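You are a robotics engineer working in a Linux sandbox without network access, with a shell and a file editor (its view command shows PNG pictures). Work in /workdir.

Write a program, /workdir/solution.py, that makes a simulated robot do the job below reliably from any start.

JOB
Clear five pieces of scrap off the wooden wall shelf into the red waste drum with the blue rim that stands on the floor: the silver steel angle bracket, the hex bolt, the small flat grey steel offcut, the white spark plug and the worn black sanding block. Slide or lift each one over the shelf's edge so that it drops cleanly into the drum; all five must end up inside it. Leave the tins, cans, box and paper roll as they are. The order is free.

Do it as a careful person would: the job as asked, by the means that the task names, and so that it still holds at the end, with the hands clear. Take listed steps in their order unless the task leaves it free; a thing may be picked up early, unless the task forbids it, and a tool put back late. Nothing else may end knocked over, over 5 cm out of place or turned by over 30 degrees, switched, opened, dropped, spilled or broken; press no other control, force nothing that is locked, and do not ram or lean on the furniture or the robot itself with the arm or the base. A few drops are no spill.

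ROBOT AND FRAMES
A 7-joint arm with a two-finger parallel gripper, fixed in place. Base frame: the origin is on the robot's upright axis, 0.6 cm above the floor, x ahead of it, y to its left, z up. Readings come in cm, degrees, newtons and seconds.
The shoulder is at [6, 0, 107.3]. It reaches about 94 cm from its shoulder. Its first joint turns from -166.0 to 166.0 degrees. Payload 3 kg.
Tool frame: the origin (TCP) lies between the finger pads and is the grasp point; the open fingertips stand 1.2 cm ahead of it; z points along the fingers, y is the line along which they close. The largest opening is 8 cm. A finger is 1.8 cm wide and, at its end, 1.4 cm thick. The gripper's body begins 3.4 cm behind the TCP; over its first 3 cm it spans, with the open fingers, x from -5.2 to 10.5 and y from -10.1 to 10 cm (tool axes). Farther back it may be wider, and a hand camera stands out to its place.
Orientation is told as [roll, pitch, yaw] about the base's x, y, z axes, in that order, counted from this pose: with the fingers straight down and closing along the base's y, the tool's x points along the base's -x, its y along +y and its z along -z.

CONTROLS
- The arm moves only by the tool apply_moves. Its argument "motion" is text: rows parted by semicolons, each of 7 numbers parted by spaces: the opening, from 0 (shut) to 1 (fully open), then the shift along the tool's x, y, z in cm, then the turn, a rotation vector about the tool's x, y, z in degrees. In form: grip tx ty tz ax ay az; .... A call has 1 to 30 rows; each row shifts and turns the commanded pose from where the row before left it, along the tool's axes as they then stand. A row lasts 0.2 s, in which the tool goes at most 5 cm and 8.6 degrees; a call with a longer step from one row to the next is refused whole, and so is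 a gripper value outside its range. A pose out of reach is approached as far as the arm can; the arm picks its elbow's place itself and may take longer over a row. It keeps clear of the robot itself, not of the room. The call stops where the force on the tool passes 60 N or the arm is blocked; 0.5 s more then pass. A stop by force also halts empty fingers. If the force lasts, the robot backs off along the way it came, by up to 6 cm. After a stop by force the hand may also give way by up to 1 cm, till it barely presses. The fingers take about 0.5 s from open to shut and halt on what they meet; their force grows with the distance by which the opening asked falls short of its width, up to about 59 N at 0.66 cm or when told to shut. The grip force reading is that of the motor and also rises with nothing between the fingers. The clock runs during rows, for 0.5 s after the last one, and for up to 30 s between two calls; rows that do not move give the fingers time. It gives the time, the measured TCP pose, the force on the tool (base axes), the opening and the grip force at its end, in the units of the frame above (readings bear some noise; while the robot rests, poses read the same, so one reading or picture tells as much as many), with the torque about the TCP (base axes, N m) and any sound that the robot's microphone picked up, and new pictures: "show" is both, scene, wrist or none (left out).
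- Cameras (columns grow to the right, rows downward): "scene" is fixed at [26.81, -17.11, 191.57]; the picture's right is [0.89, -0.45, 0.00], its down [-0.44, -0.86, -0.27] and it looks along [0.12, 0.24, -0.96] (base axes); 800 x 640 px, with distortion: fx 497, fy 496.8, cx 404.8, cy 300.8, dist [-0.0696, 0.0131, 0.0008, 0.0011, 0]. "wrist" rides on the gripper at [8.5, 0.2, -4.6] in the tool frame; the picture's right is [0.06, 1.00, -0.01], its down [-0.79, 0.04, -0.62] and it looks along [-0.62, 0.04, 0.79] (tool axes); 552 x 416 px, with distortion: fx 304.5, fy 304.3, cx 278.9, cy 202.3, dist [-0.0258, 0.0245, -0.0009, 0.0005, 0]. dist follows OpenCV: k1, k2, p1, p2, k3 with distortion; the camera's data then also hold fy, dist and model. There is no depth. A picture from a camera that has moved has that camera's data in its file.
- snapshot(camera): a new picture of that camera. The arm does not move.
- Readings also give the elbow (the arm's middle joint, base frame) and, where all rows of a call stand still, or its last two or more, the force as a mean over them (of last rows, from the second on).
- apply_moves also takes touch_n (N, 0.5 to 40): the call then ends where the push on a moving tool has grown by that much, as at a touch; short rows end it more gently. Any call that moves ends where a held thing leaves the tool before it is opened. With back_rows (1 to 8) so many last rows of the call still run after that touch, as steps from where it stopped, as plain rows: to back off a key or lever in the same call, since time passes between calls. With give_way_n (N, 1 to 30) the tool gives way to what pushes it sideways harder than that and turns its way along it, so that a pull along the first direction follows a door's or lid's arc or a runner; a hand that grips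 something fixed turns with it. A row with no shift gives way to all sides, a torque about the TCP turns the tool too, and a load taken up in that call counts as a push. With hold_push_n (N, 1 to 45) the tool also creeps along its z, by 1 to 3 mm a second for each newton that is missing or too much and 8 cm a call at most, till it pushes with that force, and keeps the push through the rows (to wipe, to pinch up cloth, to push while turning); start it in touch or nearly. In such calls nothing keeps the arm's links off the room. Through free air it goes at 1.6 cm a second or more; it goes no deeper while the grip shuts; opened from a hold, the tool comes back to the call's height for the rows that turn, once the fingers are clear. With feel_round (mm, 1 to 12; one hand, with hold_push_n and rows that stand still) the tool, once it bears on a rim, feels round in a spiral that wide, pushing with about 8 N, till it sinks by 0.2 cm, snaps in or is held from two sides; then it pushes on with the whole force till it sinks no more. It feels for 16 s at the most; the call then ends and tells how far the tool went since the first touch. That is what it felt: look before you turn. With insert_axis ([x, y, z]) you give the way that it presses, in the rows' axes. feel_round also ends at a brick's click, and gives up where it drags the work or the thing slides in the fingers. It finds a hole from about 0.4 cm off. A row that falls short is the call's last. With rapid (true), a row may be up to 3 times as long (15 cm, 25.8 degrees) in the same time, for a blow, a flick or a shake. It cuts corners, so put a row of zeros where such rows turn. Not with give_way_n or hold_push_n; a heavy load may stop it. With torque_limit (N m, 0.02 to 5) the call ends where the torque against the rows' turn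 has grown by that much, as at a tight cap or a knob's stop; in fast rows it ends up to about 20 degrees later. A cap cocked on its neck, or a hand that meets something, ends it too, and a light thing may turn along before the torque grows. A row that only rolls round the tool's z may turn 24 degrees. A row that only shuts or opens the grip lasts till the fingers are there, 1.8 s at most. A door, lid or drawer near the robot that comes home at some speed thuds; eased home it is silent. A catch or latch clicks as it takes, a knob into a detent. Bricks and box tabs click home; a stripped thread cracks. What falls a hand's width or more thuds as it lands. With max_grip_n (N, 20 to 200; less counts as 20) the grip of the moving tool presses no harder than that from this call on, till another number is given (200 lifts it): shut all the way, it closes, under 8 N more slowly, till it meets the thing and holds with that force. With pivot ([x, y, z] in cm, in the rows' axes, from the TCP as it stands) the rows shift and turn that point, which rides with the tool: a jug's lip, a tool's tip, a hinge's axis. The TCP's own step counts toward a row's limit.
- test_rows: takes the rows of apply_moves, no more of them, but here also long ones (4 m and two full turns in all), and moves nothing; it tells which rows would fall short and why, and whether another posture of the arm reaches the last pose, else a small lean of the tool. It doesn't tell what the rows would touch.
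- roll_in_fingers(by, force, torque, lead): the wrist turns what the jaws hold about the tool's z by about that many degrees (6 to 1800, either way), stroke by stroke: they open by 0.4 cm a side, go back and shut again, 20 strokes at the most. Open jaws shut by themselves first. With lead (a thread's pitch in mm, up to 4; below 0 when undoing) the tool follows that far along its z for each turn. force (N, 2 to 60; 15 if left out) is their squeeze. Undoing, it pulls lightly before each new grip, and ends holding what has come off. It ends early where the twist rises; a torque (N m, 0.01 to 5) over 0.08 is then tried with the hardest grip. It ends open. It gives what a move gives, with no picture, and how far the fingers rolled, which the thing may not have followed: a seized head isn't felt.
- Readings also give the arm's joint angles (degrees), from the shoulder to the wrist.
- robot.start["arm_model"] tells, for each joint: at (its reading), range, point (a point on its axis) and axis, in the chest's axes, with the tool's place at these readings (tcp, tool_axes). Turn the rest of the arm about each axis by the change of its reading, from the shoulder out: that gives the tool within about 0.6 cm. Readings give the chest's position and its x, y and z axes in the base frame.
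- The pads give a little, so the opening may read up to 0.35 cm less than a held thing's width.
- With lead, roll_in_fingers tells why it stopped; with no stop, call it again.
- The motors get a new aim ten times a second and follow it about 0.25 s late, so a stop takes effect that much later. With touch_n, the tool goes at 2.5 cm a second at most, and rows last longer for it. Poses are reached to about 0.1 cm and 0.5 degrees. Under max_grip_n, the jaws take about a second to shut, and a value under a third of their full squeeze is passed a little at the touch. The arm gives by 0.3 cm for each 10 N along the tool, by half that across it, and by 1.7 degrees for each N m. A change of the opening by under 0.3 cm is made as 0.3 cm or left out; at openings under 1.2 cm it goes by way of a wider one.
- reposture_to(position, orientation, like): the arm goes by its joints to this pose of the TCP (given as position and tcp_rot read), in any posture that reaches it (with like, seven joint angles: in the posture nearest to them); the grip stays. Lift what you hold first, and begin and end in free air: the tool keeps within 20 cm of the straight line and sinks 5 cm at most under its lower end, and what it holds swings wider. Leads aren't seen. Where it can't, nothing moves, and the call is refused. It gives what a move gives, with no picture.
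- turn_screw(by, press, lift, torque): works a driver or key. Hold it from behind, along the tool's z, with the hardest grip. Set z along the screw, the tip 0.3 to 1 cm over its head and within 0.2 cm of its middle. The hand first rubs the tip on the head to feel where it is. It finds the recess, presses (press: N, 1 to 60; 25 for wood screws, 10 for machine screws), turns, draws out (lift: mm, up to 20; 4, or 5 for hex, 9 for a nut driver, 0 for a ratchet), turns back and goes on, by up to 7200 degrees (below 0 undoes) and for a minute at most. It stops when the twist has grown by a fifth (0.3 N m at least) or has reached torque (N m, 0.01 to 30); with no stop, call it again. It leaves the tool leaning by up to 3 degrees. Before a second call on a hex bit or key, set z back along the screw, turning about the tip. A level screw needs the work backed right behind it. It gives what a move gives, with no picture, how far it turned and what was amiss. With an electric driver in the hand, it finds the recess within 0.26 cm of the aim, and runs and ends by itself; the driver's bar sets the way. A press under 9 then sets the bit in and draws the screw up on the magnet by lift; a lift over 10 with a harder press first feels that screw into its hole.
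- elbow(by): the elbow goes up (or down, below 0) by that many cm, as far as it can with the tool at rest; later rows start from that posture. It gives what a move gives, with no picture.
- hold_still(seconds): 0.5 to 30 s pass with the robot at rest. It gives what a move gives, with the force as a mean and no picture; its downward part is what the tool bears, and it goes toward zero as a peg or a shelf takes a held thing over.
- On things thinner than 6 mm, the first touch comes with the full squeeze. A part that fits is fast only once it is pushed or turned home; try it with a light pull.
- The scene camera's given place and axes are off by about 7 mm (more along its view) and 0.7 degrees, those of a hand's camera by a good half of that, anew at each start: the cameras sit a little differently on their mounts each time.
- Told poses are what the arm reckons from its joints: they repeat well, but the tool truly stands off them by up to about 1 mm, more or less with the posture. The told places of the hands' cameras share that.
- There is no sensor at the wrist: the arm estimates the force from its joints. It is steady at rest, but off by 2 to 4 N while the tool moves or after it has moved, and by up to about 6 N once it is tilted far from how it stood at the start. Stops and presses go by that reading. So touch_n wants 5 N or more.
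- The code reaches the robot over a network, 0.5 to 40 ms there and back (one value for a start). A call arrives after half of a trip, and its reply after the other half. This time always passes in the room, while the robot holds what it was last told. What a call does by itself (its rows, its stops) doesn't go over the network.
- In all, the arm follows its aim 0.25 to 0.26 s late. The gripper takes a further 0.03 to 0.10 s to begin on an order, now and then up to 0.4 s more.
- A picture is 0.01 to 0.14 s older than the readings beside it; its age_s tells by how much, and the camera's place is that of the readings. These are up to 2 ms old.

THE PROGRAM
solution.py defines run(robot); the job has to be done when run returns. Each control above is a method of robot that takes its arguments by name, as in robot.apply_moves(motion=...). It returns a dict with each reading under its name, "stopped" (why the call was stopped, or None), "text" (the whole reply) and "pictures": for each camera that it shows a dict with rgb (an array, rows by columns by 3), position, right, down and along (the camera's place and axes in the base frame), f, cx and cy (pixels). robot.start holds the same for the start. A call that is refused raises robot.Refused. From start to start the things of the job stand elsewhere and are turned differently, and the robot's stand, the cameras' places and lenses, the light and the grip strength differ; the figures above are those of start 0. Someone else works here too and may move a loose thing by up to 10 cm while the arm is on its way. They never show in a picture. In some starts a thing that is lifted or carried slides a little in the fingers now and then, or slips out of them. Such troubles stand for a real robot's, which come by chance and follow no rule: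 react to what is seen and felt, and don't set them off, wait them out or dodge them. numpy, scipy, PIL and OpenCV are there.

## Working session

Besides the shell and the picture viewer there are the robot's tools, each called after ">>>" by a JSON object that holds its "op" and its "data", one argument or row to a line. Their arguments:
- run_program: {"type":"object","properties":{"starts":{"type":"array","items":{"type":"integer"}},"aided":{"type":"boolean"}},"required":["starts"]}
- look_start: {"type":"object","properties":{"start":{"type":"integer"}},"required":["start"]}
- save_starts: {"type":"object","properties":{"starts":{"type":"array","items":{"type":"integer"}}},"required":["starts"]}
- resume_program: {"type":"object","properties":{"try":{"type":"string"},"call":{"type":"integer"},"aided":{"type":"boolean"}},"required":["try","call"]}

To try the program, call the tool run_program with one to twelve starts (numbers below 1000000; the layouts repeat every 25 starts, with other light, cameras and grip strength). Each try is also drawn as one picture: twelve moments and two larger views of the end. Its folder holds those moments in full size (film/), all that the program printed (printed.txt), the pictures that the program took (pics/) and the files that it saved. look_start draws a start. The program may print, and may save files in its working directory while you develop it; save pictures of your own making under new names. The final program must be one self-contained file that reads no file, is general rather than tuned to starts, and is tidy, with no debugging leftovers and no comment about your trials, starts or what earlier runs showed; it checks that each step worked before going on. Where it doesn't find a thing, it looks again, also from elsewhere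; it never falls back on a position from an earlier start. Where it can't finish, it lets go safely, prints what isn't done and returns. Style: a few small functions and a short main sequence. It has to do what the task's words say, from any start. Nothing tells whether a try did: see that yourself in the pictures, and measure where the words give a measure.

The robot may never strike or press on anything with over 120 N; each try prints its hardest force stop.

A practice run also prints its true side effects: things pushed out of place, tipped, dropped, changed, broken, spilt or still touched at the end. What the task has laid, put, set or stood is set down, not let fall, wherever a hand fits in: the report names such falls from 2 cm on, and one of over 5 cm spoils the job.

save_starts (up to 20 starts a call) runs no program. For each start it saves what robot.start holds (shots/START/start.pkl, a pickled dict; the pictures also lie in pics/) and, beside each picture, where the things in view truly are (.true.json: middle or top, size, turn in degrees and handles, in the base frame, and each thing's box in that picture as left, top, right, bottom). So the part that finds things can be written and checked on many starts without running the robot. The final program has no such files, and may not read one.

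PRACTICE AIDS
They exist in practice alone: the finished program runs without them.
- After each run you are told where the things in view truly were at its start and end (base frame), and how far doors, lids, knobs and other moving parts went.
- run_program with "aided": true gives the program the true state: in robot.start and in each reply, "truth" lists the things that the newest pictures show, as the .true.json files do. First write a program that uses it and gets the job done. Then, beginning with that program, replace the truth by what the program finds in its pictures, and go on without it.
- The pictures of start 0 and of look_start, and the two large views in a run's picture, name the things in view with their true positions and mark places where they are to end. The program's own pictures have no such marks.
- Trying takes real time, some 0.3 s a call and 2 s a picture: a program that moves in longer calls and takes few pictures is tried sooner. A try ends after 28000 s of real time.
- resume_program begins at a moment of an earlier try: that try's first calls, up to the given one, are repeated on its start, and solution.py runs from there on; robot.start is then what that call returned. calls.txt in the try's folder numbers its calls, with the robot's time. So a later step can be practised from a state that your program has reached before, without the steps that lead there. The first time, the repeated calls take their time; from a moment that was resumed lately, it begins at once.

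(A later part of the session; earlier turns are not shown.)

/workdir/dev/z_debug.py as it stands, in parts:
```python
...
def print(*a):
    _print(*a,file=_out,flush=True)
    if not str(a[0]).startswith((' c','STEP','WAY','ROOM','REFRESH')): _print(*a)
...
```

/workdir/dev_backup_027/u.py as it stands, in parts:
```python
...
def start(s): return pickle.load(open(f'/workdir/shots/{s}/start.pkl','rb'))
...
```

>>> {"op": "run_program", "data": {
  "starts": [100,101,102,103,104,105,106,107,108,109,110,111]
}}

```text
start 100: the program ran to its end; ended at 408 s after 179 calls; force stops 0; side effects: none; picture: runs/038_start100/film.png
truly, at the start (base frame, cm): steel bracket middle [83.0, 1.1, 93.9], turned -20.0 degrees; waste drum middle [45.8, -32.0, 28.7], turned 24.0 degrees; hex bolt middle [68.5, 13.7, 92.3], turned -35.0 degrees; steel offcut middle [62.4, 16.9, 91.5], turned 36.0 degrees; spark plug middle [56.3, 31.4, 92.2], turned -39.0 degrees; sanding block middle [25.9, 50.4, 93.1], turned -89.0 degrees; seam sealer tin middle [46.4, 35.3, 98.4], turned -84.0 degrees; zinc spray can middle [40.4, 55.2, 101.4], turned 0.0 degrees; combination spanner middle [51.2, 58.4, 127.4], turned 52.0 degrees
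truly, at the end (base frame, cm): steel bracket middle [47.6, -24.4, 2.7], turned -75.0 degrees; waste drum middle [45.8, -32.0, 28.7], turned 24.0 degrees; hex bolt middle [43.4, -34.3, 2.2], turned -170.0 degrees; steel offcut middle [43.8, -37.6, 0.4], turned -142.0 degrees; spark plug middle [50.2, -44.2, 1.0], turned 25.0 degrees; sanding block middle [39.5, -22.4, 1.9], turned 106.0 degrees

start 101: the program ran to its end; ended at 345 s after 133 calls; force stops 0; side effects: none; picture: runs/038_start101/film.png
truly, at the start (base frame, cm): steel bracket middle [78.9, 32.3, 94.6], turned 8.0 degrees; waste drum middle [46.4, 1.3, 30.6], turned -80.0 degrees; hex bolt middle [64.0, 31.3, 92.9], turned -41.0 degrees; steel offcut middle [67.9, 21.4, 92.2], turned 114.0 degrees; spark plug middle [46.1, 42.1, 92.9], turned -42.0 degrees; sanding block middle [28.8, 62.8, 93.8], turned 20.0 degrees; abrasive discs box middle [65.0, 48.2, 105.6], turned -42.0 degrees; seam sealer tin middle [47.0, 54.0, 99.1], turned -53.0 degrees; primer can middle [73.6, 42.8, 102.1], turned -41.0 degrees
truly, at the end (base frame, cm): steel bracket middle [52.9, 1.0, 3.1], turned -149.0 degrees; waste drum middle [46.4, 1.3, 30.6], turned -80.0 degrees; hex bolt middle [40.3, 2.1, 1.8], turned 127.0 degrees; steel offcut middle [45.2, -0.9, 1.1], turned -107.0 degrees; spark plug middle [46.8, -9.2, 1.7], turned 15.0 degrees; sanding block middle [38.2, 9.7, 7.3], turned 100.0 degrees; primer can middle [73.6, 42.8, 102.1], turned -41.0 degrees

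start 102: the program ran to its end; ended at 332 s after 137 calls; force stops 0; side effects: none; picture: runs/038_start102/film.png
truly, at the start (base frame, cm): steel bracket middle [63.2, 18.7, 93.8], turned -9.0 degrees; waste drum middle [38.5, -22.7, 30.5], turned -71.0 degrees; hex bolt middle [56.5, 28.9, 92.1], turned -57.0 degrees; steel offcut middle [69.9, 28.3, 91.4], turned -12.0 degrees; spark plug middle [38.8, 38.5, 92.1], turned -41.0 degrees; sanding block middle [8.6, 69.1, 93.0], turned -138.0 degrees; seam sealer tin middle [40.0, 54.0, 98.3], turned -19.0 degrees; zinc spray can middle [31.9, 73.1, 101.3], turned 20.0 degrees; combination spanner middle [40.6, 72.4, 127.3], turned 49.0 degrees; combination spanner middle [36.5, 76.0, 127.8], turned -130.0 degrees; combination spanner middle [32.4, 79.7, 128.2], turned -133.0 degrees; cavity wax can middle [51.7, 51.9, 101.3], turned -23.0 degrees; stone chip tin middle [2.8, 80.9, 94.8], turned 16.0 degrees; combination spanner middle [28.3, 83.4, 128.7], turned 140.0 degrees; combination spanner middle [24.2, 87.0, 129.2], turned -42.0 degrees
truly, at the end (base frame, cm): steel bracket middle [29.3, -27.0, 3.1], turned -52.0 degrees; waste drum middle [38.5, -22.7, 30.5], turned -71.0 degrees; hex bolt middle [24.3, -27.3, 1.1], turned -90.0 degrees; steel offcut middle [40.1, -27.7, 0.3], turned 173.0 degrees; spark plug middle [37.2, -8.6, 0.9], turned -98.0 degrees; sanding block middle [33.6, -19.3, 2.1], turned -9.0 degrees

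start 103: the program ran to its end; ended at 407 s after 176 calls; force stops 0; side effects: none; picture: runs/038_start103/film.png
truly, at the start (base frame, cm): steel bracket middle [73.5, -40.7, 94.6], turned -7.0 degrees; waste drum middle [26.4, -43.5, 29.0], turned -60.0 degrees; hex bolt middle [61.8, -29.0, 92.9], turned -79.0 degrees; steel offcut middle [73.1, -33.6, 92.2], turned -41.0 degrees; spark plug middle [67.3, -8.5, 92.9], turned -88.0 degrees; sanding block middle [80.6, 31.5, 93.8], turned -169.0 degrees; seam sealer tin middle [63.8, 4.2, 99.1], turned -133.0 degrees; cavity wax can middle [78.5, -1.5, 102.1], turned -126.0 degrees; zinc spray can middle [71.6, 20.7, 102.1], turned -28.0 degrees; abrasive discs box middle [79.5, -17.4, 105.6], turned -88.0 degrees
truly, at the end (base frame, cm): steel bracket middle [27.0, -37.5, 3.6], turned -87.0 degrees; waste drum middle [26.4, -43.5, 29.0], turned -60.0 degrees; hex bolt middle [36.2, -32.8, 1.7], turned 6.0 degrees; steel offcut middle [22.7, -32.5, 1.0], turned 180.0 degrees; spark plug middle [37.9, -37.5, 1.7], turned 2.0 degrees; sanding block middle [31.8, -52.9, 2.6], turned 33.0 degrees

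start 104: the program ran to its end; ended at 404 s after 177 calls; force stops 0; side effects: none; picture: runs/038_start104/film.png
truly, at the start (base frame, cm): steel bracket middle [76.2, 22.2, 94.2], turned -125.0 degrees; waste drum middle [47.2, -2.3, 30.0], turned 27.0 degrees; hex bolt middle [57.7, 22.0, 92.5], turned -61.0 degrees; steel offcut middle [58.1, 29.4, 91.8], turned -6.0 degrees; spark plug middle [45.9, 39.4, 92.5], turned -43.0 degrees; sanding block middle [12.8, 64.3, 93.4], turned -115.0 degrees; primer can middle [69.0, 31.6, 101.7], turned -66.0 degrees; abrasive discs box middle [60.7, 42.3, 105.2], turned -34.0 degrees; cavity wax can middle [50.8, 49.0, 101.7], turned -4.0 degrees; seam sealer tin middle [35.3, 51.1, 98.7], turned -2.0 degrees
truly, at the end (base frame, cm): steel bracket middle [52.0, 1.2, 3.0], turned -129.0 degrees; waste drum middle [47.2, -2.3, 30.0], turned 27.0 degrees; hex bolt middle [43.5, 9.3, 1.3], turned -82.0 degrees; steel offcut middle [47.9, 11.4, 0.6], turned -116.0 degrees; spark plug middle [59.7, 6.3, 1.3], turned 28.0 degrees; sanding block middle [41.5, -3.3, 2.2], turned 116.0 degrees; primer can middle [69.0, 31.6, 101.7], turned -66.0 degrees; abrasive discs box middle [60.7, 42.3, 105.2], turned -34.0 degrees; masking paper roll middle [86.6, 18.1, 127.7], turned -87.0 degrees

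start 105: the program ran to its end; ended at 317 s after 143 calls; force stops 0; side effects: none; picture: runs/038_start105/film.png
truly, at the start (base frame, cm): steel bracket middle [68.6, 18.2, 94.5], turned 90.0 degrees; waste drum middle [59.6, 0.9, 27.9], turned 60.0 degrees; hex bolt middle [57.3, 20.7, 92.9], turned -24.0 degrees; steel offcut middle [52.6, 18.4, 92.2], turned 72.0 degrees; spark plug middle [40.7, 32.1, 92.8], turned -42.0 degrees; sanding block middle [16.3, 59.7, 93.7], turned -117.0 degrees
truly, at the end (base frame, cm): steel bracket middle [51.2, 4.5, 3.3], turned 88.0 degrees; waste drum middle [59.6, 0.9, 27.9], turned 60.0 degrees; hex bolt middle [67.1, 6.1, 1.7], turned -179.0 degrees; steel offcut middle [53.4, -8.9, 0.9], turned -52.0 degrees; spark plug middle [69.3, 12.1, 1.6], turned 45.0 degrees; sanding block middle [61.4, 2.2, 2.5], turned 102.0 degrees; masking paper roll middle [85.1, 20.1, 128.0], turned -45.0 degrees; primer can middle [71.5, 36.6, 102.0], turned -8.0 degrees; abrasive discs box middle [60.5, 39.2, 105.5], turned -28.0 degrees

start 106: the program ran to its end; ended at 348 s after 148 calls; force stops 0; side effects: none; picture: runs/038_start106/film.png
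truly, at the start (base frame, cm): steel bracket middle [70.3, 20.7, 94.5], turned 41.0 degrees; waste drum middle [47.2, -1.0, 27.4], turned -180.0 degrees; hex bolt middle [55.7, 21.0, 92.8], turned -49.0 degrees; steel offcut middle [54.8, 14.8, 92.1], turned -32.0 degrees; spark plug middle [39.9, 32.7, 92.8], turned -44.0 degrees; sanding block middle [24.2, 71.0, 93.7], turned 55.0 degrees; zinc spray can middle [30.2, 61.4, 102.0], turned -14.0 degrees; combination spanner middle [39.6, 70.0, 128.4], turned -133.0 degrees; combination spanner middle [35.6, 73.8, 128.9], turned -136.0 degrees; combination spanner middle [43.5, 66.2, 128.0], turned 46.0 degrees; combination spanner middle [31.7, 77.7, 129.4], turned 137.0 degrees; combination spanner middle [27.8, 81.5, 129.9], turned -44.0 degrees; seam sealer tin middle [42.2, 49.7, 99.0], turned -5.0 degrees; combination spanner middle [23.8, 85.4, 130.4], turned -149.0 degrees; stone chip tin middle [13.1, 74.5, 95.5], turned -25.0 degrees; combination spanner middle [19.9, 89.2, 130.9], turned 136.0 degrees
truly, at the end (base frame, cm): steel bracket middle [43.8, -3.1, 3.2], turned 22.0 degrees; waste drum middle [47.2, -1.0, 27.4], turned -180.0 degrees; hex bolt middle [34.7, -1.7, 1.5], turned 13.0 degrees; steel offcut middle [44.8, 14.5, 0.9], turned -171.0 degrees; spark plug middle [36.7, -9.2, 1.5], turned -132.0 degrees; sanding block middle [36.8, 5.0, 3.1], turned -114.0 degrees; abrasive discs box middle [59.5, 38.0, 105.5], turned -59.0 degrees; primer can middle [71.8, 34.1, 102.0], turned -35.0 degrees; masking paper roll middle [83.4, 17.9, 128.0], turned 3.0 degrees

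start 107: the program ran to its end; ended at 381 s after 181 calls; force stops 0; side effects: none; picture: runs/038_start107/film.png
truly, at the start (base frame, cm): steel bracket middle [66.5, -48.8, 94.4], turned 50.0 degrees; waste drum middle [40.2, -49.8, 27.7], turned 13.0 degrees; hex bolt middle [59.7, -22.4, 92.7], turned -87.0 degrees; steel offcut middle [70.6, -32.5, 92.0], turned -48.0 degrees; spark plug middle [63.8, -0.9, 92.7], turned -84.0 degrees; sanding block middle [48.6, 44.5, 93.6], turned -75.0 degrees; seam sealer tin middle [58.6, 11.9, 98.9], turned -83.0 degrees; abrasive discs box middle [77.3, -12.1, 105.4], turned -87.0 degrees; primer can middle [75.3, -22.0, 101.9], turned -26.0 degrees; cavity wax can middle [79.7, -0.1, 101.9], turned -96.0 degrees
truly, at the end (base frame, cm): steel bracket middle [35.1, -42.8, 3.2], turned 52.0 degrees; waste drum middle [40.2, -49.8, 27.7], turned 13.0 degrees; hex bolt middle [42.4, -61.5, 1.5], turned -68.0 degrees; spark plug middle [47.5, -43.9, 1.5], turned 33.0 degrees; sanding block middle [42.1, -51.1, 2.4], turned -132.0 degrees; primer can middle [75.3, -22.0, 101.9], turned -26.0 degrees; masking paper roll middle [81.2, -42.5, 127.9], turned -88.0 degrees

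start 108: the program ran to its end; ended at 367 s after 169 calls; force stops 0; side effects: none; picture: runs/038_start108/film.png
truly, at the start (base frame, cm): steel bracket middle [85.9, -4.1, 95.4], turned -55.0 degrees; waste drum middle [70.6, -14.5, 29.0], turned -41.0 degrees; hex bolt middle [65.9, 12.3, 93.8], turned -39.0 degrees; steel offcut middle [59.0, 11.6, 93.1], turned -75.0 degrees; spark plug middle [56.7, 30.5, 93.7], turned -51.0 degrees; sanding block middle [28.4, 56.4, 94.6], turned -27.0 degrees; seam sealer tin middle [45.4, 43.3, 99.9], turned -20.0 degrees; cavity wax can middle [62.6, 40.1, 102.9], turned -41.0 degrees; combination spanner middle [57.8, 57.9, 128.9], turned 39.0 degrees; abrasive discs box middle [72.3, 28.7, 106.4], turned -49.0 degrees; combination spanner middle [54.4, 62.2, 129.4], turned -140.0 degrees; zinc spray can middle [52.7, 56.8, 102.9], turned -14.0 degrees; combination spanner middle [50.9, 66.5, 129.9], turned -143.0 degrees; masking tape roll middle [65.5, 46.4, 153.3], turned -51.0 degrees; primer can middle [76.9, 19.3, 102.9], turned -68.0 degrees; drive belt middle [55.1, 59.4, 151.8], turned -51.0 degrees
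truly, at the end (base frame, cm): steel bracket middle [65.8, -4.5, 4.2], turned 84.0 degrees; waste drum middle [70.6, -14.5, 29.0], turned -41.0 degrees; hex bolt middle [76.6, -18.7, 2.5], turned 55.0 degrees; steel offcut middle [62.8, -20.0, 1.9], turned 140.0 degrees; spark plug middle [62.6, -4.4, 2.5], turned -2.0 degrees; sanding block middle [72.1, -15.8, 3.4], turned -131.0 degrees; primer can middle [76.9, 19.3, 102.9], turned -68.0 degrees; masking paper roll middle [91.7, 6.3, 128.9], turned -71.0 degrees

start 109: the program ran to its end; ended at 378 s after 161 calls; force stops 0; side effects: none; picture: runs/038_start109/film.png
truly, at the start (base frame, cm): steel bracket middle [74.6, 23.0, 94.3], turned 10.0 degrees; waste drum middle [50.9, -9.9, 27.8], turned 104.0 degrees; hex bolt middle [62.5, 25.2, 92.6], turned -31.0 degrees; steel offcut middle [59.1, 35.8, 91.9], turned -161.0 degrees; spark plug middle [46.1, 36.6, 92.6], turned -48.0 degrees; sanding block middle [31.4, 71.8, 93.5], turned 55.0 degrees; masking paper roll middle [90.3, 16.4, 127.8], turned -77.0 degrees
truly, at the end (base frame, cm): steel bracket middle [48.3, -4.4, 3.1], turned -54.0 degrees; waste drum middle [50.9, -9.9, 27.8], turned 104.0 degrees; hex bolt middle [54.7, -5.4, 1.4], turned 8.0 degrees; steel offcut middle [47.9, -13.1, 0.7], turned -162.0 degrees; spark plug middle [45.7, -8.1, 1.3], turned -138.0 degrees; sanding block middle [46.9, -21.2, 4.0], turned 27.0 degrees; primer can middle [72.2, 33.7, 101.8], turned -61.0 degrees

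start 110: the program ran to its end; ended at 372 s after 174 calls; force stops 0; side effects: none; picture: runs/038_start110/film.png
truly, at the start (base frame, cm): steel bracket middle [84.7, 28.5, 94.4], turned -136.0 degrees; waste drum middle [69.0, 4.9, 28.4], turned -1.0 degrees; hex bolt middle [64.3, 24.8, 92.8], turned -24.0 degrees; steel offcut middle [68.1, 17.2, 92.1], turned -76.0 degrees; spark plug middle [52.4, 43.6, 92.7], turned -42.0 degrees; sanding block middle [23.2, 64.7, 93.6], turned -150.0 degrees; abrasive discs box middle [64.7, 44.3, 105.4], turned 3.0 degrees
truly, at the end (base frame, cm): steel bracket middle [76.9, 13.5, 2.9], turned -52.0 degrees; waste drum middle [69.0, 4.9, 28.4], turned -1.0 degrees; hex bolt middle [72.3, -4.6, 1.6], turned 101.0 degrees; steel offcut middle [59.5, -0.5, 0.8], turned -76.0 degrees; spark plug middle [78.5, 12.8, 1.5], turned 13.0 degrees; sanding block middle [68.5, 4.2, 2.4], turned 112.0 degrees; primer can middle [76.9, 33.0, 101.9], turned 11.0 degrees; masking paper roll middle [91.8, 20.1, 127.9], turned -23.0 degrees; abrasive discs box middle [64.7, 44.3, 105.4], turned 3.0 degrees

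start 111: the program ran to its end; ended at 306 s after 125 calls; force stops 0; side effects: none; picture: runs/038_start111/film.png
truly, at the start (base frame, cm): steel bracket middle [76.6, 0.6, 93.9], turned -30.0 degrees; waste drum middle [39.2, -29.2, 26.3], turned 151.0 degrees; hex bolt middle [57.2, 22.1, 92.3], turned -62.0 degrees; steel offcut middle [59.0, 15.1, 91.5], turned -83.0 degrees; spark plug middle [40.4, 32.9, 92.2], turned -43.0 degrees; sanding block middle [20.3, 62.0, 93.1], turned 30.0 degrees; abrasive discs box middle [57.3, 37.8, 104.9], turned -43.0 degrees; primer can middle [68.9, 31.0, 101.4], turned -59.0 degrees; seam sealer tin middle [41.0, 46.4, 98.4], turned -2.0 degrees; masking paper roll middle [85.1, 21.4, 127.4], turned -72.0 degrees; cavity wax can middle [55.0, 53.0, 101.4], turned -28.0 degrees
truly, at the end (base frame, cm): steel bracket middle [52.2, -32.4, 2.6], turned -97.0 degrees; waste drum middle [39.2, -29.2, 26.3], turned 151.0 degrees; hex bolt middle [25.6, -31.2, 1.0], turned -118.0 degrees; steel offcut middle [49.4, -21.5, 0.3], turned 147.0 degrees; spark plug middle [47.0, -30.3, 0.9], turned -18.0 degrees; sanding block middle [40.2, -30.4, 1.8], turned -132.0 degrees
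```

```bash
cd /workdir; cmp solution.py dev/core.py && cmp solution.py runs/038_start100/solution.py && echo same; cd runs; ls | tail -3; wc -c 038_*/printed.txt | head -12; ls 038_start107; head -3 038_start107/calls.txt | cut -c1-250; tail -4 038_start107/calls.txt | cut -c1-250; grep -c -i "left the tool\|thud" 038_*/calls.txt
```

```text
same
038_start109
038_start110
038_start111
0 038_start100/printed.txt
0 038_start101/printed.txt
0 038_start102/printed.txt
0 038_start103/printed.txt
0 038_start104/printed.txt
0 038_start105/printed.txt
0 038_start106/printed.txt
0 038_start107/printed.txt
0 038_start108/printed.txt
0 038_start109/printed.txt
0 038_start110/printed.txt
0 038_start111/printed.txt
calls.txt
film
film.png
pics
printed.txt
solution.py
1 1.3 s apply_moves
2 3.6 s reposture_to
3 4.5 s reposture_to
178 376.8 s reposture_to
179 378.8 s reposture_to
180 379.7 s apply_moves
181 381.1 s apply_moves
038_start100/calls.txt:0
038_start101/calls.txt:0
038_start102/calls.txt:0
038_start103/calls.txt:0
038_start104/calls.txt:0
038_start105/calls.txt:0
038_start106/calls.txt:0
038_start107/calls.txt:0
038_start108/calls.txt:0
038_start109/calls.txt:0
038_start110/calls.txt:0
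038_start111/calls.txt:0
```

View /workdir/runs/038_start107/film.png

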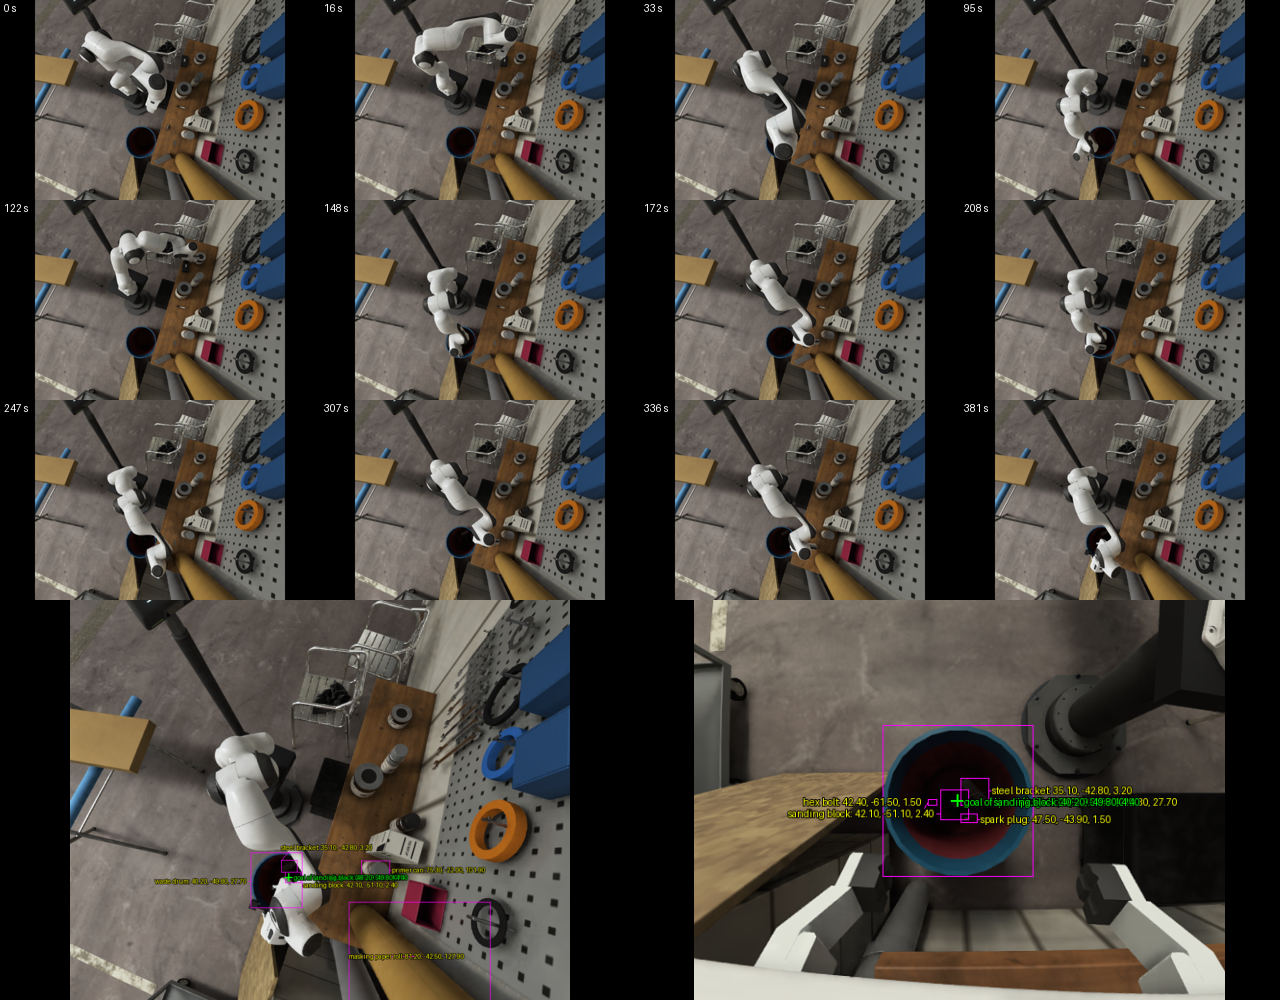

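```bash
cd /workdir; cat > dev/t36.py <<'E'
# searches (runs of wrist-only pictures after the survey) in silent runs
import glob,sys,os,re
for d in sorted(glob.glob(f'/workdir/runs/{sys.argv[1]}_*')):
    N=sorted(f[-13:-10] for f in glob.glob(d+'/pics/*_wrist.png'))
    s=''.join('B' if os.path.exists(f'{d}/pics/{n}_scene.png') else 'w' for n in N)
    print(d.split('/')[-1],s[:9],s[9:],[N[9+m.start()-1:9+m.end()+1] for m in re.finditer('w+',s[9:])])
E
python dev/t36.py 038; cp solution.py dev/final_038.py
cat > solution.py <<'E'
def run(robot):
    for _ in range(2):
        r = robot.apply_moves(motion=";".join(["1 -0.62 0 0.79 0 0 0"] * 15), touch_n=10, show="wrist")
        print([(t["name"], t["centre"]) for t in r["truth"] if "offcut" in t["name"]])
E
```

```text
038_start100 BBwBwBwBw BBBBBBBBBBBBwwBBBB [['149', '160', '163', '168']]
038_start101 BBwBwBwBw BBBBBBBBBBBB []
038_start102 BBwBwBwBw BBBBBBBBBBBB []
038_start103 BBwBwBwBw BBBBBBBBBBBBBBBB []
038_start104 BBwBwBwBw BBBwwBBBBBBBBBwwBB [['066', '076', '079', '085'], ['165', '176', '179', '184']]
038_start105 BBwBwBwBw BBBBBBBBBBB []
038_start106 BBwBwBwBw BBBBBBBBBBBB []
038_start107 BBwBwBwBw BBBBBBBBBBBBBBBBBBB []
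038_start108 BBwBwBwBw BBBBBBBBBBBBBBB []
038_start109 BBwBwBwBw BBBBBBBBBBBBBB []
038_start110 BBwBwBwBw BwwBBBBBBBBBwwBB [['030', '043', '047', '053'], ['158', '170', '173', '179']]
038_start111 BBwBwBwBw BBBBBBBBBB []
```

>>> {"op": "resume_program", "data": {
  "try": "038_start107",
  "call": 181,
  "aided": true
}}

```text
start 107: the program ran to its end; ended at 394 s after 2 calls; force stops 0; side effects: none; picture: runs/039_start107/film.png
truly, at the start (base frame, cm): steel bracket middle [66.5, -48.8, 94.4], turned 50.0 degrees; waste drum middle [40.2, -49.8, 27.7], turned 13.0 degrees; hex bolt middle [59.7, -22.4, 92.7], turned -87.0 degrees; steel offcut middle [70.6, -32.5, 92.0], turned -48.0 degrees; spark plug middle [63.8, -0.9, 92.7], turned -84.0 degrees; sanding block middle [48.6, 44.5, 93.6], turned -75.0 degrees; seam sealer tin middle [58.6, 11.9, 98.9], turned -83.0 degrees; abrasive discs box middle [77.3, -12.1, 105.4], turned -87.0 degrees; primer can middle [75.3, -22.0, 101.9], turned -26.0 degrees; cavity wax can middle [79.7, -0.1, 101.9], turned -96.0 degrees
truly, at the end (base frame, cm): steel bracket middle [35.1, -42.8, 3.2], turned 52.0 degrees; waste drum middle [40.2, -49.8, 27.7], turned 13.0 degrees; hex bolt middle [42.4, -61.5, 1.5], turned -68.0 degrees; spark plug middle [47.5, -43.9, 1.5], turned 33.0 degrees; sanding block middle [42.1, -51.1, 2.4], turned -132.0 degrees
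[('steel offcut', [36.7, -43.1, 2.1])]
[('steel offcut', [36.7, -43.1, 2.1])]
```

```bash
cd /workdir; cp solution.py dev/probe_drum.py; cp dev/final_038.py solution.py; cmp solution.py dev/core.py && echo restored
```

```text
restored
```

```bash
cd /workdir && cmp solution.py dev/final_038.py && echo same && wc -l solution.py && sed -n 1,80p solution.py
```

```text
same
1290 solution.py
"""Clears five pieces of scrap off the wall shelf into the waste drum.

The cameras find the shelf, the drum and all that is on the shelf by fitting shapes to their outlines. Each piece is
looked at again from close by, drawn out with a fingertip if the hand doesn't fit round it, picked up, lowered into
the drum and let go there. Lengths are in cm, angles in degrees. The shelf's frame has u along its front edge from
the left, v towards the wall and w up from its top.
"""
import collections
import itertools

import cv2
import numpy as np
from scipy.optimize import least_squares, minimize
from scipy.sparse import csr_matrix
from scipy.sparse.csgraph import dijkstra
from scipy.spatial import KDTree
from scipy.spatial.transform import Rotation

UP = np.array([0.0, 0.0, 1.0])
FINGERS_DOWN = np.diag([-1.0, 1.0, -1.0])
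SHELF_LENGTH, SHELF_DEPTH, SHELF_NOMINAL_HEIGHT = 131.5, 33.5, 92.0
COLLAR = 12.0
# Distance that the hand's ample envelope keeps from the standing things: the first one with which a piece can be reached.
MARGINS = 0.2, -0.2, -0.6
RANDOM = np.random.default_rng(0)


def unit(v):
    v = np.asarray(v, float)
    return v / np.linalg.norm(v, axis=-1, keepdims=True)


def turn(axes, angles):
    return Rotation.from_euler(axes, angles, degrees=True).as_matrix()


def grid(*ranges):
    return np.stack(np.meshgrid(*ranges, indexing="ij"), -1).reshape(-1, len(ranges)).astype(float)


def placed(points, pose):
    """Points of a thing that stands at pose (x, y, z, yaw)."""
    c, s = np.cos(np.radians(pose[3])), np.sin(np.radians(pose[3]))
    return np.asarray(points) @ np.array([[c, s, 0], [-s, c, 0], [0, 0, 1]]) + pose[:3]


def local(points, pose):
    """The inverse of placed."""
    return placed(points - pose[:3], [0, 0, 0, -pose[3]])


def bearing(points):
    return np.degrees(np.arctan2(points[..., 1], points[..., 0]))


def first(pair):
    return pair[0]


SPHERE = unit([p for p in grid(*[(-1, 0, 1)] * 3) if p.any()])


def climb(score, x, steps, fineness):
    """The nearest maximum of score, to within fineness times the first steps; returns (score, place)."""
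    x, moves = np.array(x, float), np.diag(steps)[np.array(steps) != 0]
    simplex = np.vstack([np.zeros(len(moves)), np.eye(len(moves))])
    found = minimize(lambda k: -score(x + k @ moves), simplex[0], method="Nelder-Mead",
                     options={"initial_simplex": simplex, "xatol": fineness, "fatol": np.inf, "maxfev": 300})
    return -found.fun, x + found.x @ moves


# ---------------------------------------------------------------- the arm

FINGER_BALLS = 10


class Arm:
    """Kinematics of the arm, and its shape as balls (x, y, z, radius). Methods take many postures at once."""

    def __init__(self, start):
```

>>> {"op": "run_program", "data": {
  "starts": [112,113,114,115,116,117,118,119,120,121,122,123]
}}

```text
start 112: the program ran to its end; ended at 308 s after 122 calls; force stops 0; side effects: none; picture: runs/040_start112/film.png
truly, at the start (base frame, cm): steel bracket middle [77.7, 0.8, 93.9], turned -169.0 degrees; waste drum middle [40.5, -18.0, 30.8], turned -33.0 degrees; hex bolt middle [58.0, 17.9, 92.3], turned -38.0 degrees; steel offcut middle [34.9, 34.5, 91.6], turned 168.0 degrees; spark plug middle [41.6, 29.2, 92.2], turned -45.0 degrees; sanding block middle [21.9, 53.0, 93.1], turned -58.0 degrees; abrasive discs box middle [60.7, 32.2, 104.9], turned -78.0 degrees; seam sealer tin middle [40.5, 43.2, 98.4], turned -73.0 degrees; cavity wax can middle [53.5, 43.4, 101.4], turned 3.0 degrees; primer can middle [73.4, 31.1, 101.4], turned -22.0 degrees; zinc spray can middle [31.6, 57.5, 101.4], turned 18.0 degrees; combination spanner middle [45.1, 62.8, 127.4], turned 46.0 degrees
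truly, at the end (base frame, cm): steel bracket middle [36.6, -19.3, 2.8], turned 93.0 degrees; waste drum middle [40.5, -18.0, 30.8], turned -33.0 degrees; hex bolt middle [47.6, -15.3, 1.2], turned 95.0 degrees; steel offcut middle [49.2, -7.9, 0.5], turned 173.0 degrees; spark plug middle [46.3, -19.0, 1.1], turned -154.0 degrees; sanding block middle [38.9, -19.4, 2.8], turned 173.0 degrees

start 113: the program ran to its end; ended at 419 s after 178 calls; force stops 0; side effects: none; picture: runs/040_start113/film.png
truly, at the start (base frame, cm): steel bracket middle [90.9, 0.7, 95.2], turned 84.0 degrees; waste drum middle [40.9, -18.8, 31.1], turned -68.0 degrees; hex bolt middle [71.1, 15.8, 93.6], turned -38.0 degrees; steel offcut middle [89.5, 19.4, 92.9], turned -110.0 degrees; spark plug middle [55.2, 30.2, 93.5], turned -47.0 degrees; sanding block middle [34.2, 60.7, 94.4], turned -147.0 degrees
truly, at the end (base frame, cm): steel bracket middle [29.3, -18.8, 4.1], turned 89.0 degrees; waste drum middle [40.9, -18.8, 31.1], turned -68.0 degrees; hex bolt middle [30.4, -9.7, 2.5], turned 19.0 degrees; steel offcut middle [36.6, -5.3, 1.7], turned -21.0 degrees; spark plug middle [36.0, -18.4, 2.4], turned 47.0 degrees; sanding block middle [49.5, -17.7, 3.3], turned -102.0 degrees

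start 114: the program ran to its end; ended at 387 s after 164 calls; force stops 0; side effects: none; picture: runs/040_start114/film.png
truly, at the start (base frame, cm): steel bracket middle [82.5, 0.6, 94.3], turned 78.0 degrees; waste drum middle [50.9, -19.7, 28.6], turned -54.0 degrees; hex bolt middle [65.0, 23.6, 92.7], turned -62.0 degrees; steel offcut middle [79.8, 24.8, 92.0], turned -58.0 degrees; spark plug middle [48.8, 35.0, 92.6], turned -47.0 degrees; sanding block middle [31.0, 66.1, 93.5], turned 74.0 degrees
truly, at the end (base frame, cm): steel bracket middle [50.7, -17.6, 3.1], turned -63.0 degrees; waste drum middle [50.9, -19.7, 28.6], turned -54.0 degrees; hex bolt middle [48.3, -27.9, 1.5], turned -91.0 degrees; steel offcut middle [52.0, -8.8, 0.8], turned -101.0 degrees; spark plug middle [51.3, -16.3, 1.9], turned 111.0 degrees; sanding block middle [40.1, -17.8, 2.3], turned -63.0 degrees

start 115: the program ran to its end; ended at 401 s after 178 calls; force stops 0; side effects: plug on the floor; picture: runs/040_start115/film.png
truly, at the start (base frame, cm): steel bracket middle [94.0, 6.0, 94.9], turned -174.0 degrees; waste drum middle [42.4, -24.0, 27.3], turned -145.0 degrees; hex bolt middle [77.4, 2.9, 93.3], turned -35.0 degrees; steel offcut middle [73.6, 12.8, 92.6], turned 104.0 degrees; spark plug middle [58.7, 14.8, 93.2], turned -42.0 degrees; sanding block middle [37.7, 43.6, 94.1], turned -140.0 degrees
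truly, at the end (base frame, cm): steel bracket middle [38.5, -33.6, 3.7], turned 160.0 degrees; waste drum middle [42.4, -24.0, 27.3], turned -145.0 degrees; hex bolt middle [40.0, -11.9, 2.0], turned -41.0 degrees; steel offcut middle [37.0, -10.9, 1.3], turned -1.0 degrees; spark plug middle [65.8, 7.8, 1.2], turned 115.0 degrees; sanding block middle [42.7, -20.2, 2.9], turned 77.0 degrees
Not done: not known to be in the drum: spark plug

start 116: the program ran to its end; ended at 332 s after 131 calls; force stops 0; side effects: none; picture: runs/040_start116/film.png
truly, at the start (base frame, cm): steel bracket middle [82.2, 10.9, 95.3], turned 96.0 degrees; waste drum middle [44.5, 10.4, 32.0], turned 45.0 degrees; hex bolt middle [66.6, 23.9, 93.7], turned -55.0 degrees; steel offcut middle [62.9, 20.7, 93.0], turned 100.0 degrees; spark plug middle [56.2, 41.6, 93.6], turned -47.0 degrees; sanding block middle [30.0, 70.7, 94.5], turned 150.0 degrees; seam sealer tin middle [51.4, 53.9, 99.8], turned -96.0 degrees
truly, at the end (base frame, cm): steel bracket middle [40.1, -1.0, 4.2], turned -31.0 degrees; waste drum middle [44.4, 10.4, 32.0], turned 45.0 degrees; hex bolt middle [50.8, 22.0, 2.5], turned -124.0 degrees; steel offcut middle [51.9, 5.9, 1.8], turned -111.0 degrees; spark plug middle [50.3, -0.2, 2.5], turned -158.0 degrees; sanding block middle [46.0, 11.6, 3.4], turned -16.0 degrees; abrasive discs box middle [73.0, 43.6, 106.3], turned -45.0 degrees; primer can middle [81.1, 36.8, 102.8], turned -80.0 degrees; seam sealer tin middle [51.4, 53.9, 99.8], turned -96.0 degrees; cavity wax can middle [65.9, 52.4, 102.8], turned -5.0 degrees

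start 117: the program ran to its end; ended at 332 s after 141 calls; force stops 0; side effects: none; picture: runs/040_start117/film.png
truly, at the start (base frame, cm): steel bracket middle [56.7, -61.9, 94.9], turned 108.0 degrees; waste drum middle [32.5, -45.1, 28.2], turned 107.0 degrees; hex bolt middle [56.6, -38.4, 93.3], turned -80.0 degrees; steel offcut middle [49.7, -50.2, 92.6], turned -103.0 degrees; spark plug middle [63.5, -18.1, 93.2], turned -98.0 degrees; sanding block middle [76.9, 17.4, 94.1], turned 98.0 degrees; abrasive discs box middle [69.7, -27.9, 105.9], turned -78.0 degrees; seam sealer tin middle [64.4, -8.9, 99.4], turned -91.0 degrees; primer can middle [71.5, -38.9, 102.4], turned -108.0 degrees; cavity wax can middle [76.4, -16.1, 102.4], turned -145.0 degrees; zinc spray can middle [71.7, 3.0, 102.4], turned -62.0 degrees
truly, at the end (base frame, cm): steel bracket middle [39.0, -40.8, 3.4], turned -67.0 degrees; waste drum middle [32.5, -45.1, 28.2], turned 107.0 degrees; hex bolt middle [25.0, -38.4, 2.1], turned -148.0 degrees; steel offcut middle [29.4, -33.3, 1.4], turned -66.0 degrees; spark plug middle [43.0, -51.8, 2.0], turned 113.0 degrees; sanding block middle [29.4, -45.9, 2.9], turned 36.0 degrees; primer can middle [71.5, -38.9, 102.4], turned -108.0 degrees; abrasive discs box middle [69.7, -27.9, 105.9], turned -78.0 degrees; masking paper roll middle [71.3, -64.4, 128.4], turned -73.0 degrees

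start 118: the program ran to its end; ended at 320 s after 128 calls; force stops 0; side effects: none; picture: runs/040_start118/film.png
truly, at the start (base frame, cm): steel bracket middle [58.7, 21.8, 93.5], turned -132.0 degrees; waste drum middle [47.2, 0.2, 27.3], turned -75.0 degrees; hex bolt middle [66.7, 19.3, 91.9], turned -52.0 degrees; steel offcut middle [73.1, 23.3, 91.2], turned -150.0 degrees; spark plug middle [50.4, 31.5, 91.8], turned -50.0 degrees; sanding block middle [39.5, 70.9, 92.7], turned 117.0 degrees
truly, at the end (base frame, cm): steel bracket middle [47.1, 4.9, 2.3], turned -69.0 degrees; waste drum middle [47.2, 0.2, 27.3], turned -75.0 degrees; steel offcut middle [50.3, 15.0, -0.1], turned -129.0 degrees; spark plug middle [43.4, 0.3, 0.7], turned -69.0 degrees; sanding block middle [37.3, 6.9, 2.1], turned 37.0 degrees; primer can middle [80.7, 26.9, 101.0], turned -53.0 degrees; abrasive discs box middle [72.0, 36.1, 104.5], turned -34.0 degrees; seam sealer tin middle [47.8, 43.3, 98.0], turned -90.0 degrees; cavity wax can middle [62.9, 44.3, 101.0], turned -84.0 degrees

start 119: the program ran to its end; ended at 323 s after 132 calls; force stops 0; side effects: none; picture: runs/040_start119/film.png
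truly, at the start (base frame, cm): steel bracket middle [85.8, -1.5, 94.9], turned 167.0 degrees; waste drum middle [38.0, -22.8, 28.2], turned -180.0 degrees; hex bolt middle [71.9, 10.1, 93.3], turned -34.0 degrees; steel offcut middle [73.3, 19.8, 92.6], turned 74.0 degrees; spark plug middle [56.5, 25.0, 93.2], turned -51.0 degrees; sanding block middle [35.0, 54.8, 94.1], turned -96.0 degrees; zinc spray can middle [49.0, 50.9, 102.4], turned -92.0 degrees; seam sealer tin middle [55.3, 35.3, 99.4], turned -81.0 degrees; combination spanner middle [60.4, 62.2, 128.9], turned -139.0 degrees; combination spanner middle [63.8, 57.9, 128.4], turned 40.0 degrees; combination spanner middle [56.9, 66.4, 129.4], turned -142.0 degrees
truly, at the end (base frame, cm): steel bracket middle [40.0, -27.9, 3.7], turned 143.0 degrees; waste drum middle [38.0, -22.8, 28.2], turned -180.0 degrees; hex bolt middle [39.6, -12.0, 2.1], turned -87.0 degrees; steel offcut middle [38.8, -8.8, 1.4], turned 21.0 degrees; spark plug middle [23.9, -20.0, 2.0], turned -179.0 degrees; sanding block middle [39.5, -18.8, 2.9], turned 147.0 degrees

start 120: the program ran to its end; ended at 317 s after 129 calls; force stops 0; side effects: none; picture: runs/040_start120/film.png
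truly, at the start (base frame, cm): steel bracket middle [75.0, 8.5, 95.2], turned 3.0 degrees; waste drum middle [48.8, -7.5, 28.1], turned 29.0 degrees; hex bolt middle [61.5, 20.0, 93.6], turned -43.0 degrees; steel offcut middle [69.1, 23.0, 92.9], turned -82.0 degrees; spark plug middle [46.5, 33.9, 93.5], turned -49.0 degrees; sanding block middle [35.2, 71.0, 94.4], turned 14.0 degrees; seam sealer tin middle [48.3, 50.0, 99.7], turned -51.0 degrees; zinc spray can middle [38.5, 59.6, 102.7], turned -16.0 degrees; cavity wax can middle [62.0, 52.6, 102.7], turned -81.0 degrees; abrasive discs box middle [69.1, 40.1, 106.2], turned -37.0 degrees; combination spanner middle [52.8, 67.1, 128.7], turned 41.0 degrees; combination spanner middle [49.2, 71.3, 129.2], turned -137.0 degrees; primer can middle [74.6, 30.1, 102.7], turned -65.0 degrees; combination spanner middle [45.6, 75.5, 129.7], turned -141.0 degrees
truly, at the end (base frame, cm): steel bracket middle [51.6, -18.0, 4.0], turned 23.0 degrees; waste drum middle [48.8, -7.6, 28.1], turned 29.0 degrees; hex bolt middle [39.6, -12.8, 2.4], turned 161.0 degrees; steel offcut middle [40.3, 3.2, 1.6], turned -154.0 degrees; spark plug middle [58.5, -7.3, 2.3], turned 64.0 degrees; sanding block middle [47.8, -4.1, 3.2], turned 132.0 degrees; primer can middle [74.6, 30.1, 102.7], turned -65.0 degrees

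start 121: the program ran to its end; ended at 312 s after 146 calls; force stops 0; side effects: none; picture: runs/040_start121/film.png
truly, at the start (base frame, cm): steel bracket middle [78.1, 6.2, 93.8], turned 136.0 degrees; waste drum middle [60.0, 9.5, 26.2], turned 172.0 degrees; hex bolt middle [65.3, 16.7, 92.2], turned -56.0 degrees; steel offcut middle [55.8, 23.3, 91.4], turned -94.0 degrees; spark plug middle [55.1, 35.3, 92.1], turned -51.0 degrees; sanding block middle [25.9, 62.3, 93.0], turned 18.0 degrees; seam sealer tin middle [53.1, 46.2, 98.3], turned -70.0 degrees; abrasive discs box middle [69.4, 33.7, 104.8], turned -58.0 degrees; cavity wax can middle [66.5, 44.3, 101.3], turned -12.0 degrees; combination spanner middle [55.7, 62.8, 127.3], turned 40.0 degrees
truly, at the end (base frame, cm): steel bracket middle [56.6, 9.9, 2.5], turned -80.0 degrees; waste drum middle [60.0, 9.5, 26.2], turned 172.0 degrees; hex bolt middle [66.3, 20.8, 0.9], turned -138.0 degrees; steel offcut middle [49.1, 17.9, 0.2], turned -82.0 degrees; spark plug middle [53.8, -2.3, 0.8], turned -71.0 degrees; sanding block middle [63.2, 23.9, 4.8], turned -14.0 degrees; primer can middle [79.2, 23.3, 101.3], turned -30.0 degrees; abrasive discs box middle [69.4, 33.7, 104.8], turned -58.0 degrees; cavity wax can middle [66.5, 44.3, 101.3], turned -12.0 degrees; seam sealer tin middle [53.1, 46.2, 98.3], turned -70.0 degrees; masking paper roll middle [92.5, 11.2, 127.3], turned -50.0 degrees

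start 122: the program ran to its end; ended at 357 s after 139 calls; force stops 0; side effects: none; picture: runs/040_start122/film.png
truly, at the start (base frame, cm): steel bracket middle [91.0, -15.7, 94.6], turned -169.0 degrees; waste drum middle [32.8, -31.2, 31.2], turned 160.0 degrees; hex bolt middle [66.9, 4.9, 93.1], turned -47.0 degrees; steel offcut middle [81.7, 7.2, 92.3], turned 114.0 degrees; spark plug middle [50.2, 15.7, 92.9], turned -43.0 degrees; sanding block middle [27.6, 47.8, 93.8], turned -172.0 degrees; seam sealer tin middle [50.0, 34.0, 99.1], turned -44.0 degrees; zinc spray can middle [38.5, 39.9, 102.1], turned -29.0 degrees; abrasive discs box middle [65.8, 25.2, 105.6], turned -83.0 degrees; cavity wax can middle [61.9, 34.6, 102.1], turned -32.0 degrees; combination spanner middle [52.0, 49.3, 128.1], turned 49.0 degrees; combination spanner middle [47.9, 53.0, 128.6], turned -130.0 degrees; combination spanner middle [43.7, 56.6, 129.1], turned -133.0 degrees; combination spanner middle [39.6, 60.2, 129.6], turned 140.0 degrees; primer can middle [77.6, 13.8, 102.1], turned -1.0 degrees; masking tape roll middle [61.6, 39.3, 152.5], turned -42.0 degrees
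truly, at the end (base frame, cm): steel bracket middle [32.9, -28.7, 3.5], turned -141.0 degrees; waste drum middle [32.8, -31.2, 31.2], turned 160.0 degrees; hex bolt middle [47.9, -27.7, 1.9], turned 108.0 degrees; steel offcut middle [36.9, -29.9, 1.1], turned 33.0 degrees; spark plug middle [16.9, -32.2, 1.8], turned 2.0 degrees; sanding block middle [33.5, -38.2, 3.0], turned -89.0 degrees

start 123: the program ran to its end; ended at 437 s after 194 calls; force stops 0; side effects: none; picture: runs/040_start123/film.png
truly, at the start (base frame, cm): steel bracket middle [77.8, 11.1, 95.1], turned 43.0 degrees; waste drum middle [44.1, 2.3, 27.7], turned 50.0 degrees; hex bolt middle [58.7, 24.6, 93.4], turned -48.0 degrees; steel offcut middle [69.1, 14.4, 92.8], turned -161.0 degrees; spark plug middle [47.6, 41.3, 93.4], turned -40.0 degrees; sanding block middle [23.7, 58.0, 94.3], turned 159.0 degrees; seam sealer tin middle [37.5, 50.7, 99.6], turned -44.0 degrees; zinc spray can middle [40.6, 65.3, 102.6], turned -35.0 degrees; cavity wax can middle [52.2, 52.0, 102.6], turned -80.0 degrees; combination spanner middle [43.3, 68.7, 128.6], turned 50.0 degrees; combination spanner middle [39.1, 72.2, 129.1], turned -129.0 degrees; abrasive discs box middle [59.1, 41.5, 106.1], turned -15.0 degrees; stone chip tin middle [2.6, 75.4, 96.1], turned 25.0 degrees; drive belt middle [40.4, 69.6, 151.5], turned -41.0 degrees
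truly, at the end (base frame, cm): steel bracket middle [43.3, 12.2, 5.9], turned -76.0 degrees; waste drum middle [44.1, 2.3, 27.7], turned 50.0 degrees; hex bolt middle [42.9, -12.6, 2.2], turned -106.0 degrees; spark plug middle [34.5, -8.2, 2.2], turned 50.0 degrees; sanding block middle [45.2, 3.6, 3.0], turned 174.0 degrees; primer can middle [69.8, 32.8, 102.6], turned -39.0 degrees; abrasive discs box middle [59.1, 41.5, 106.1], turned -15.0 degrees
```

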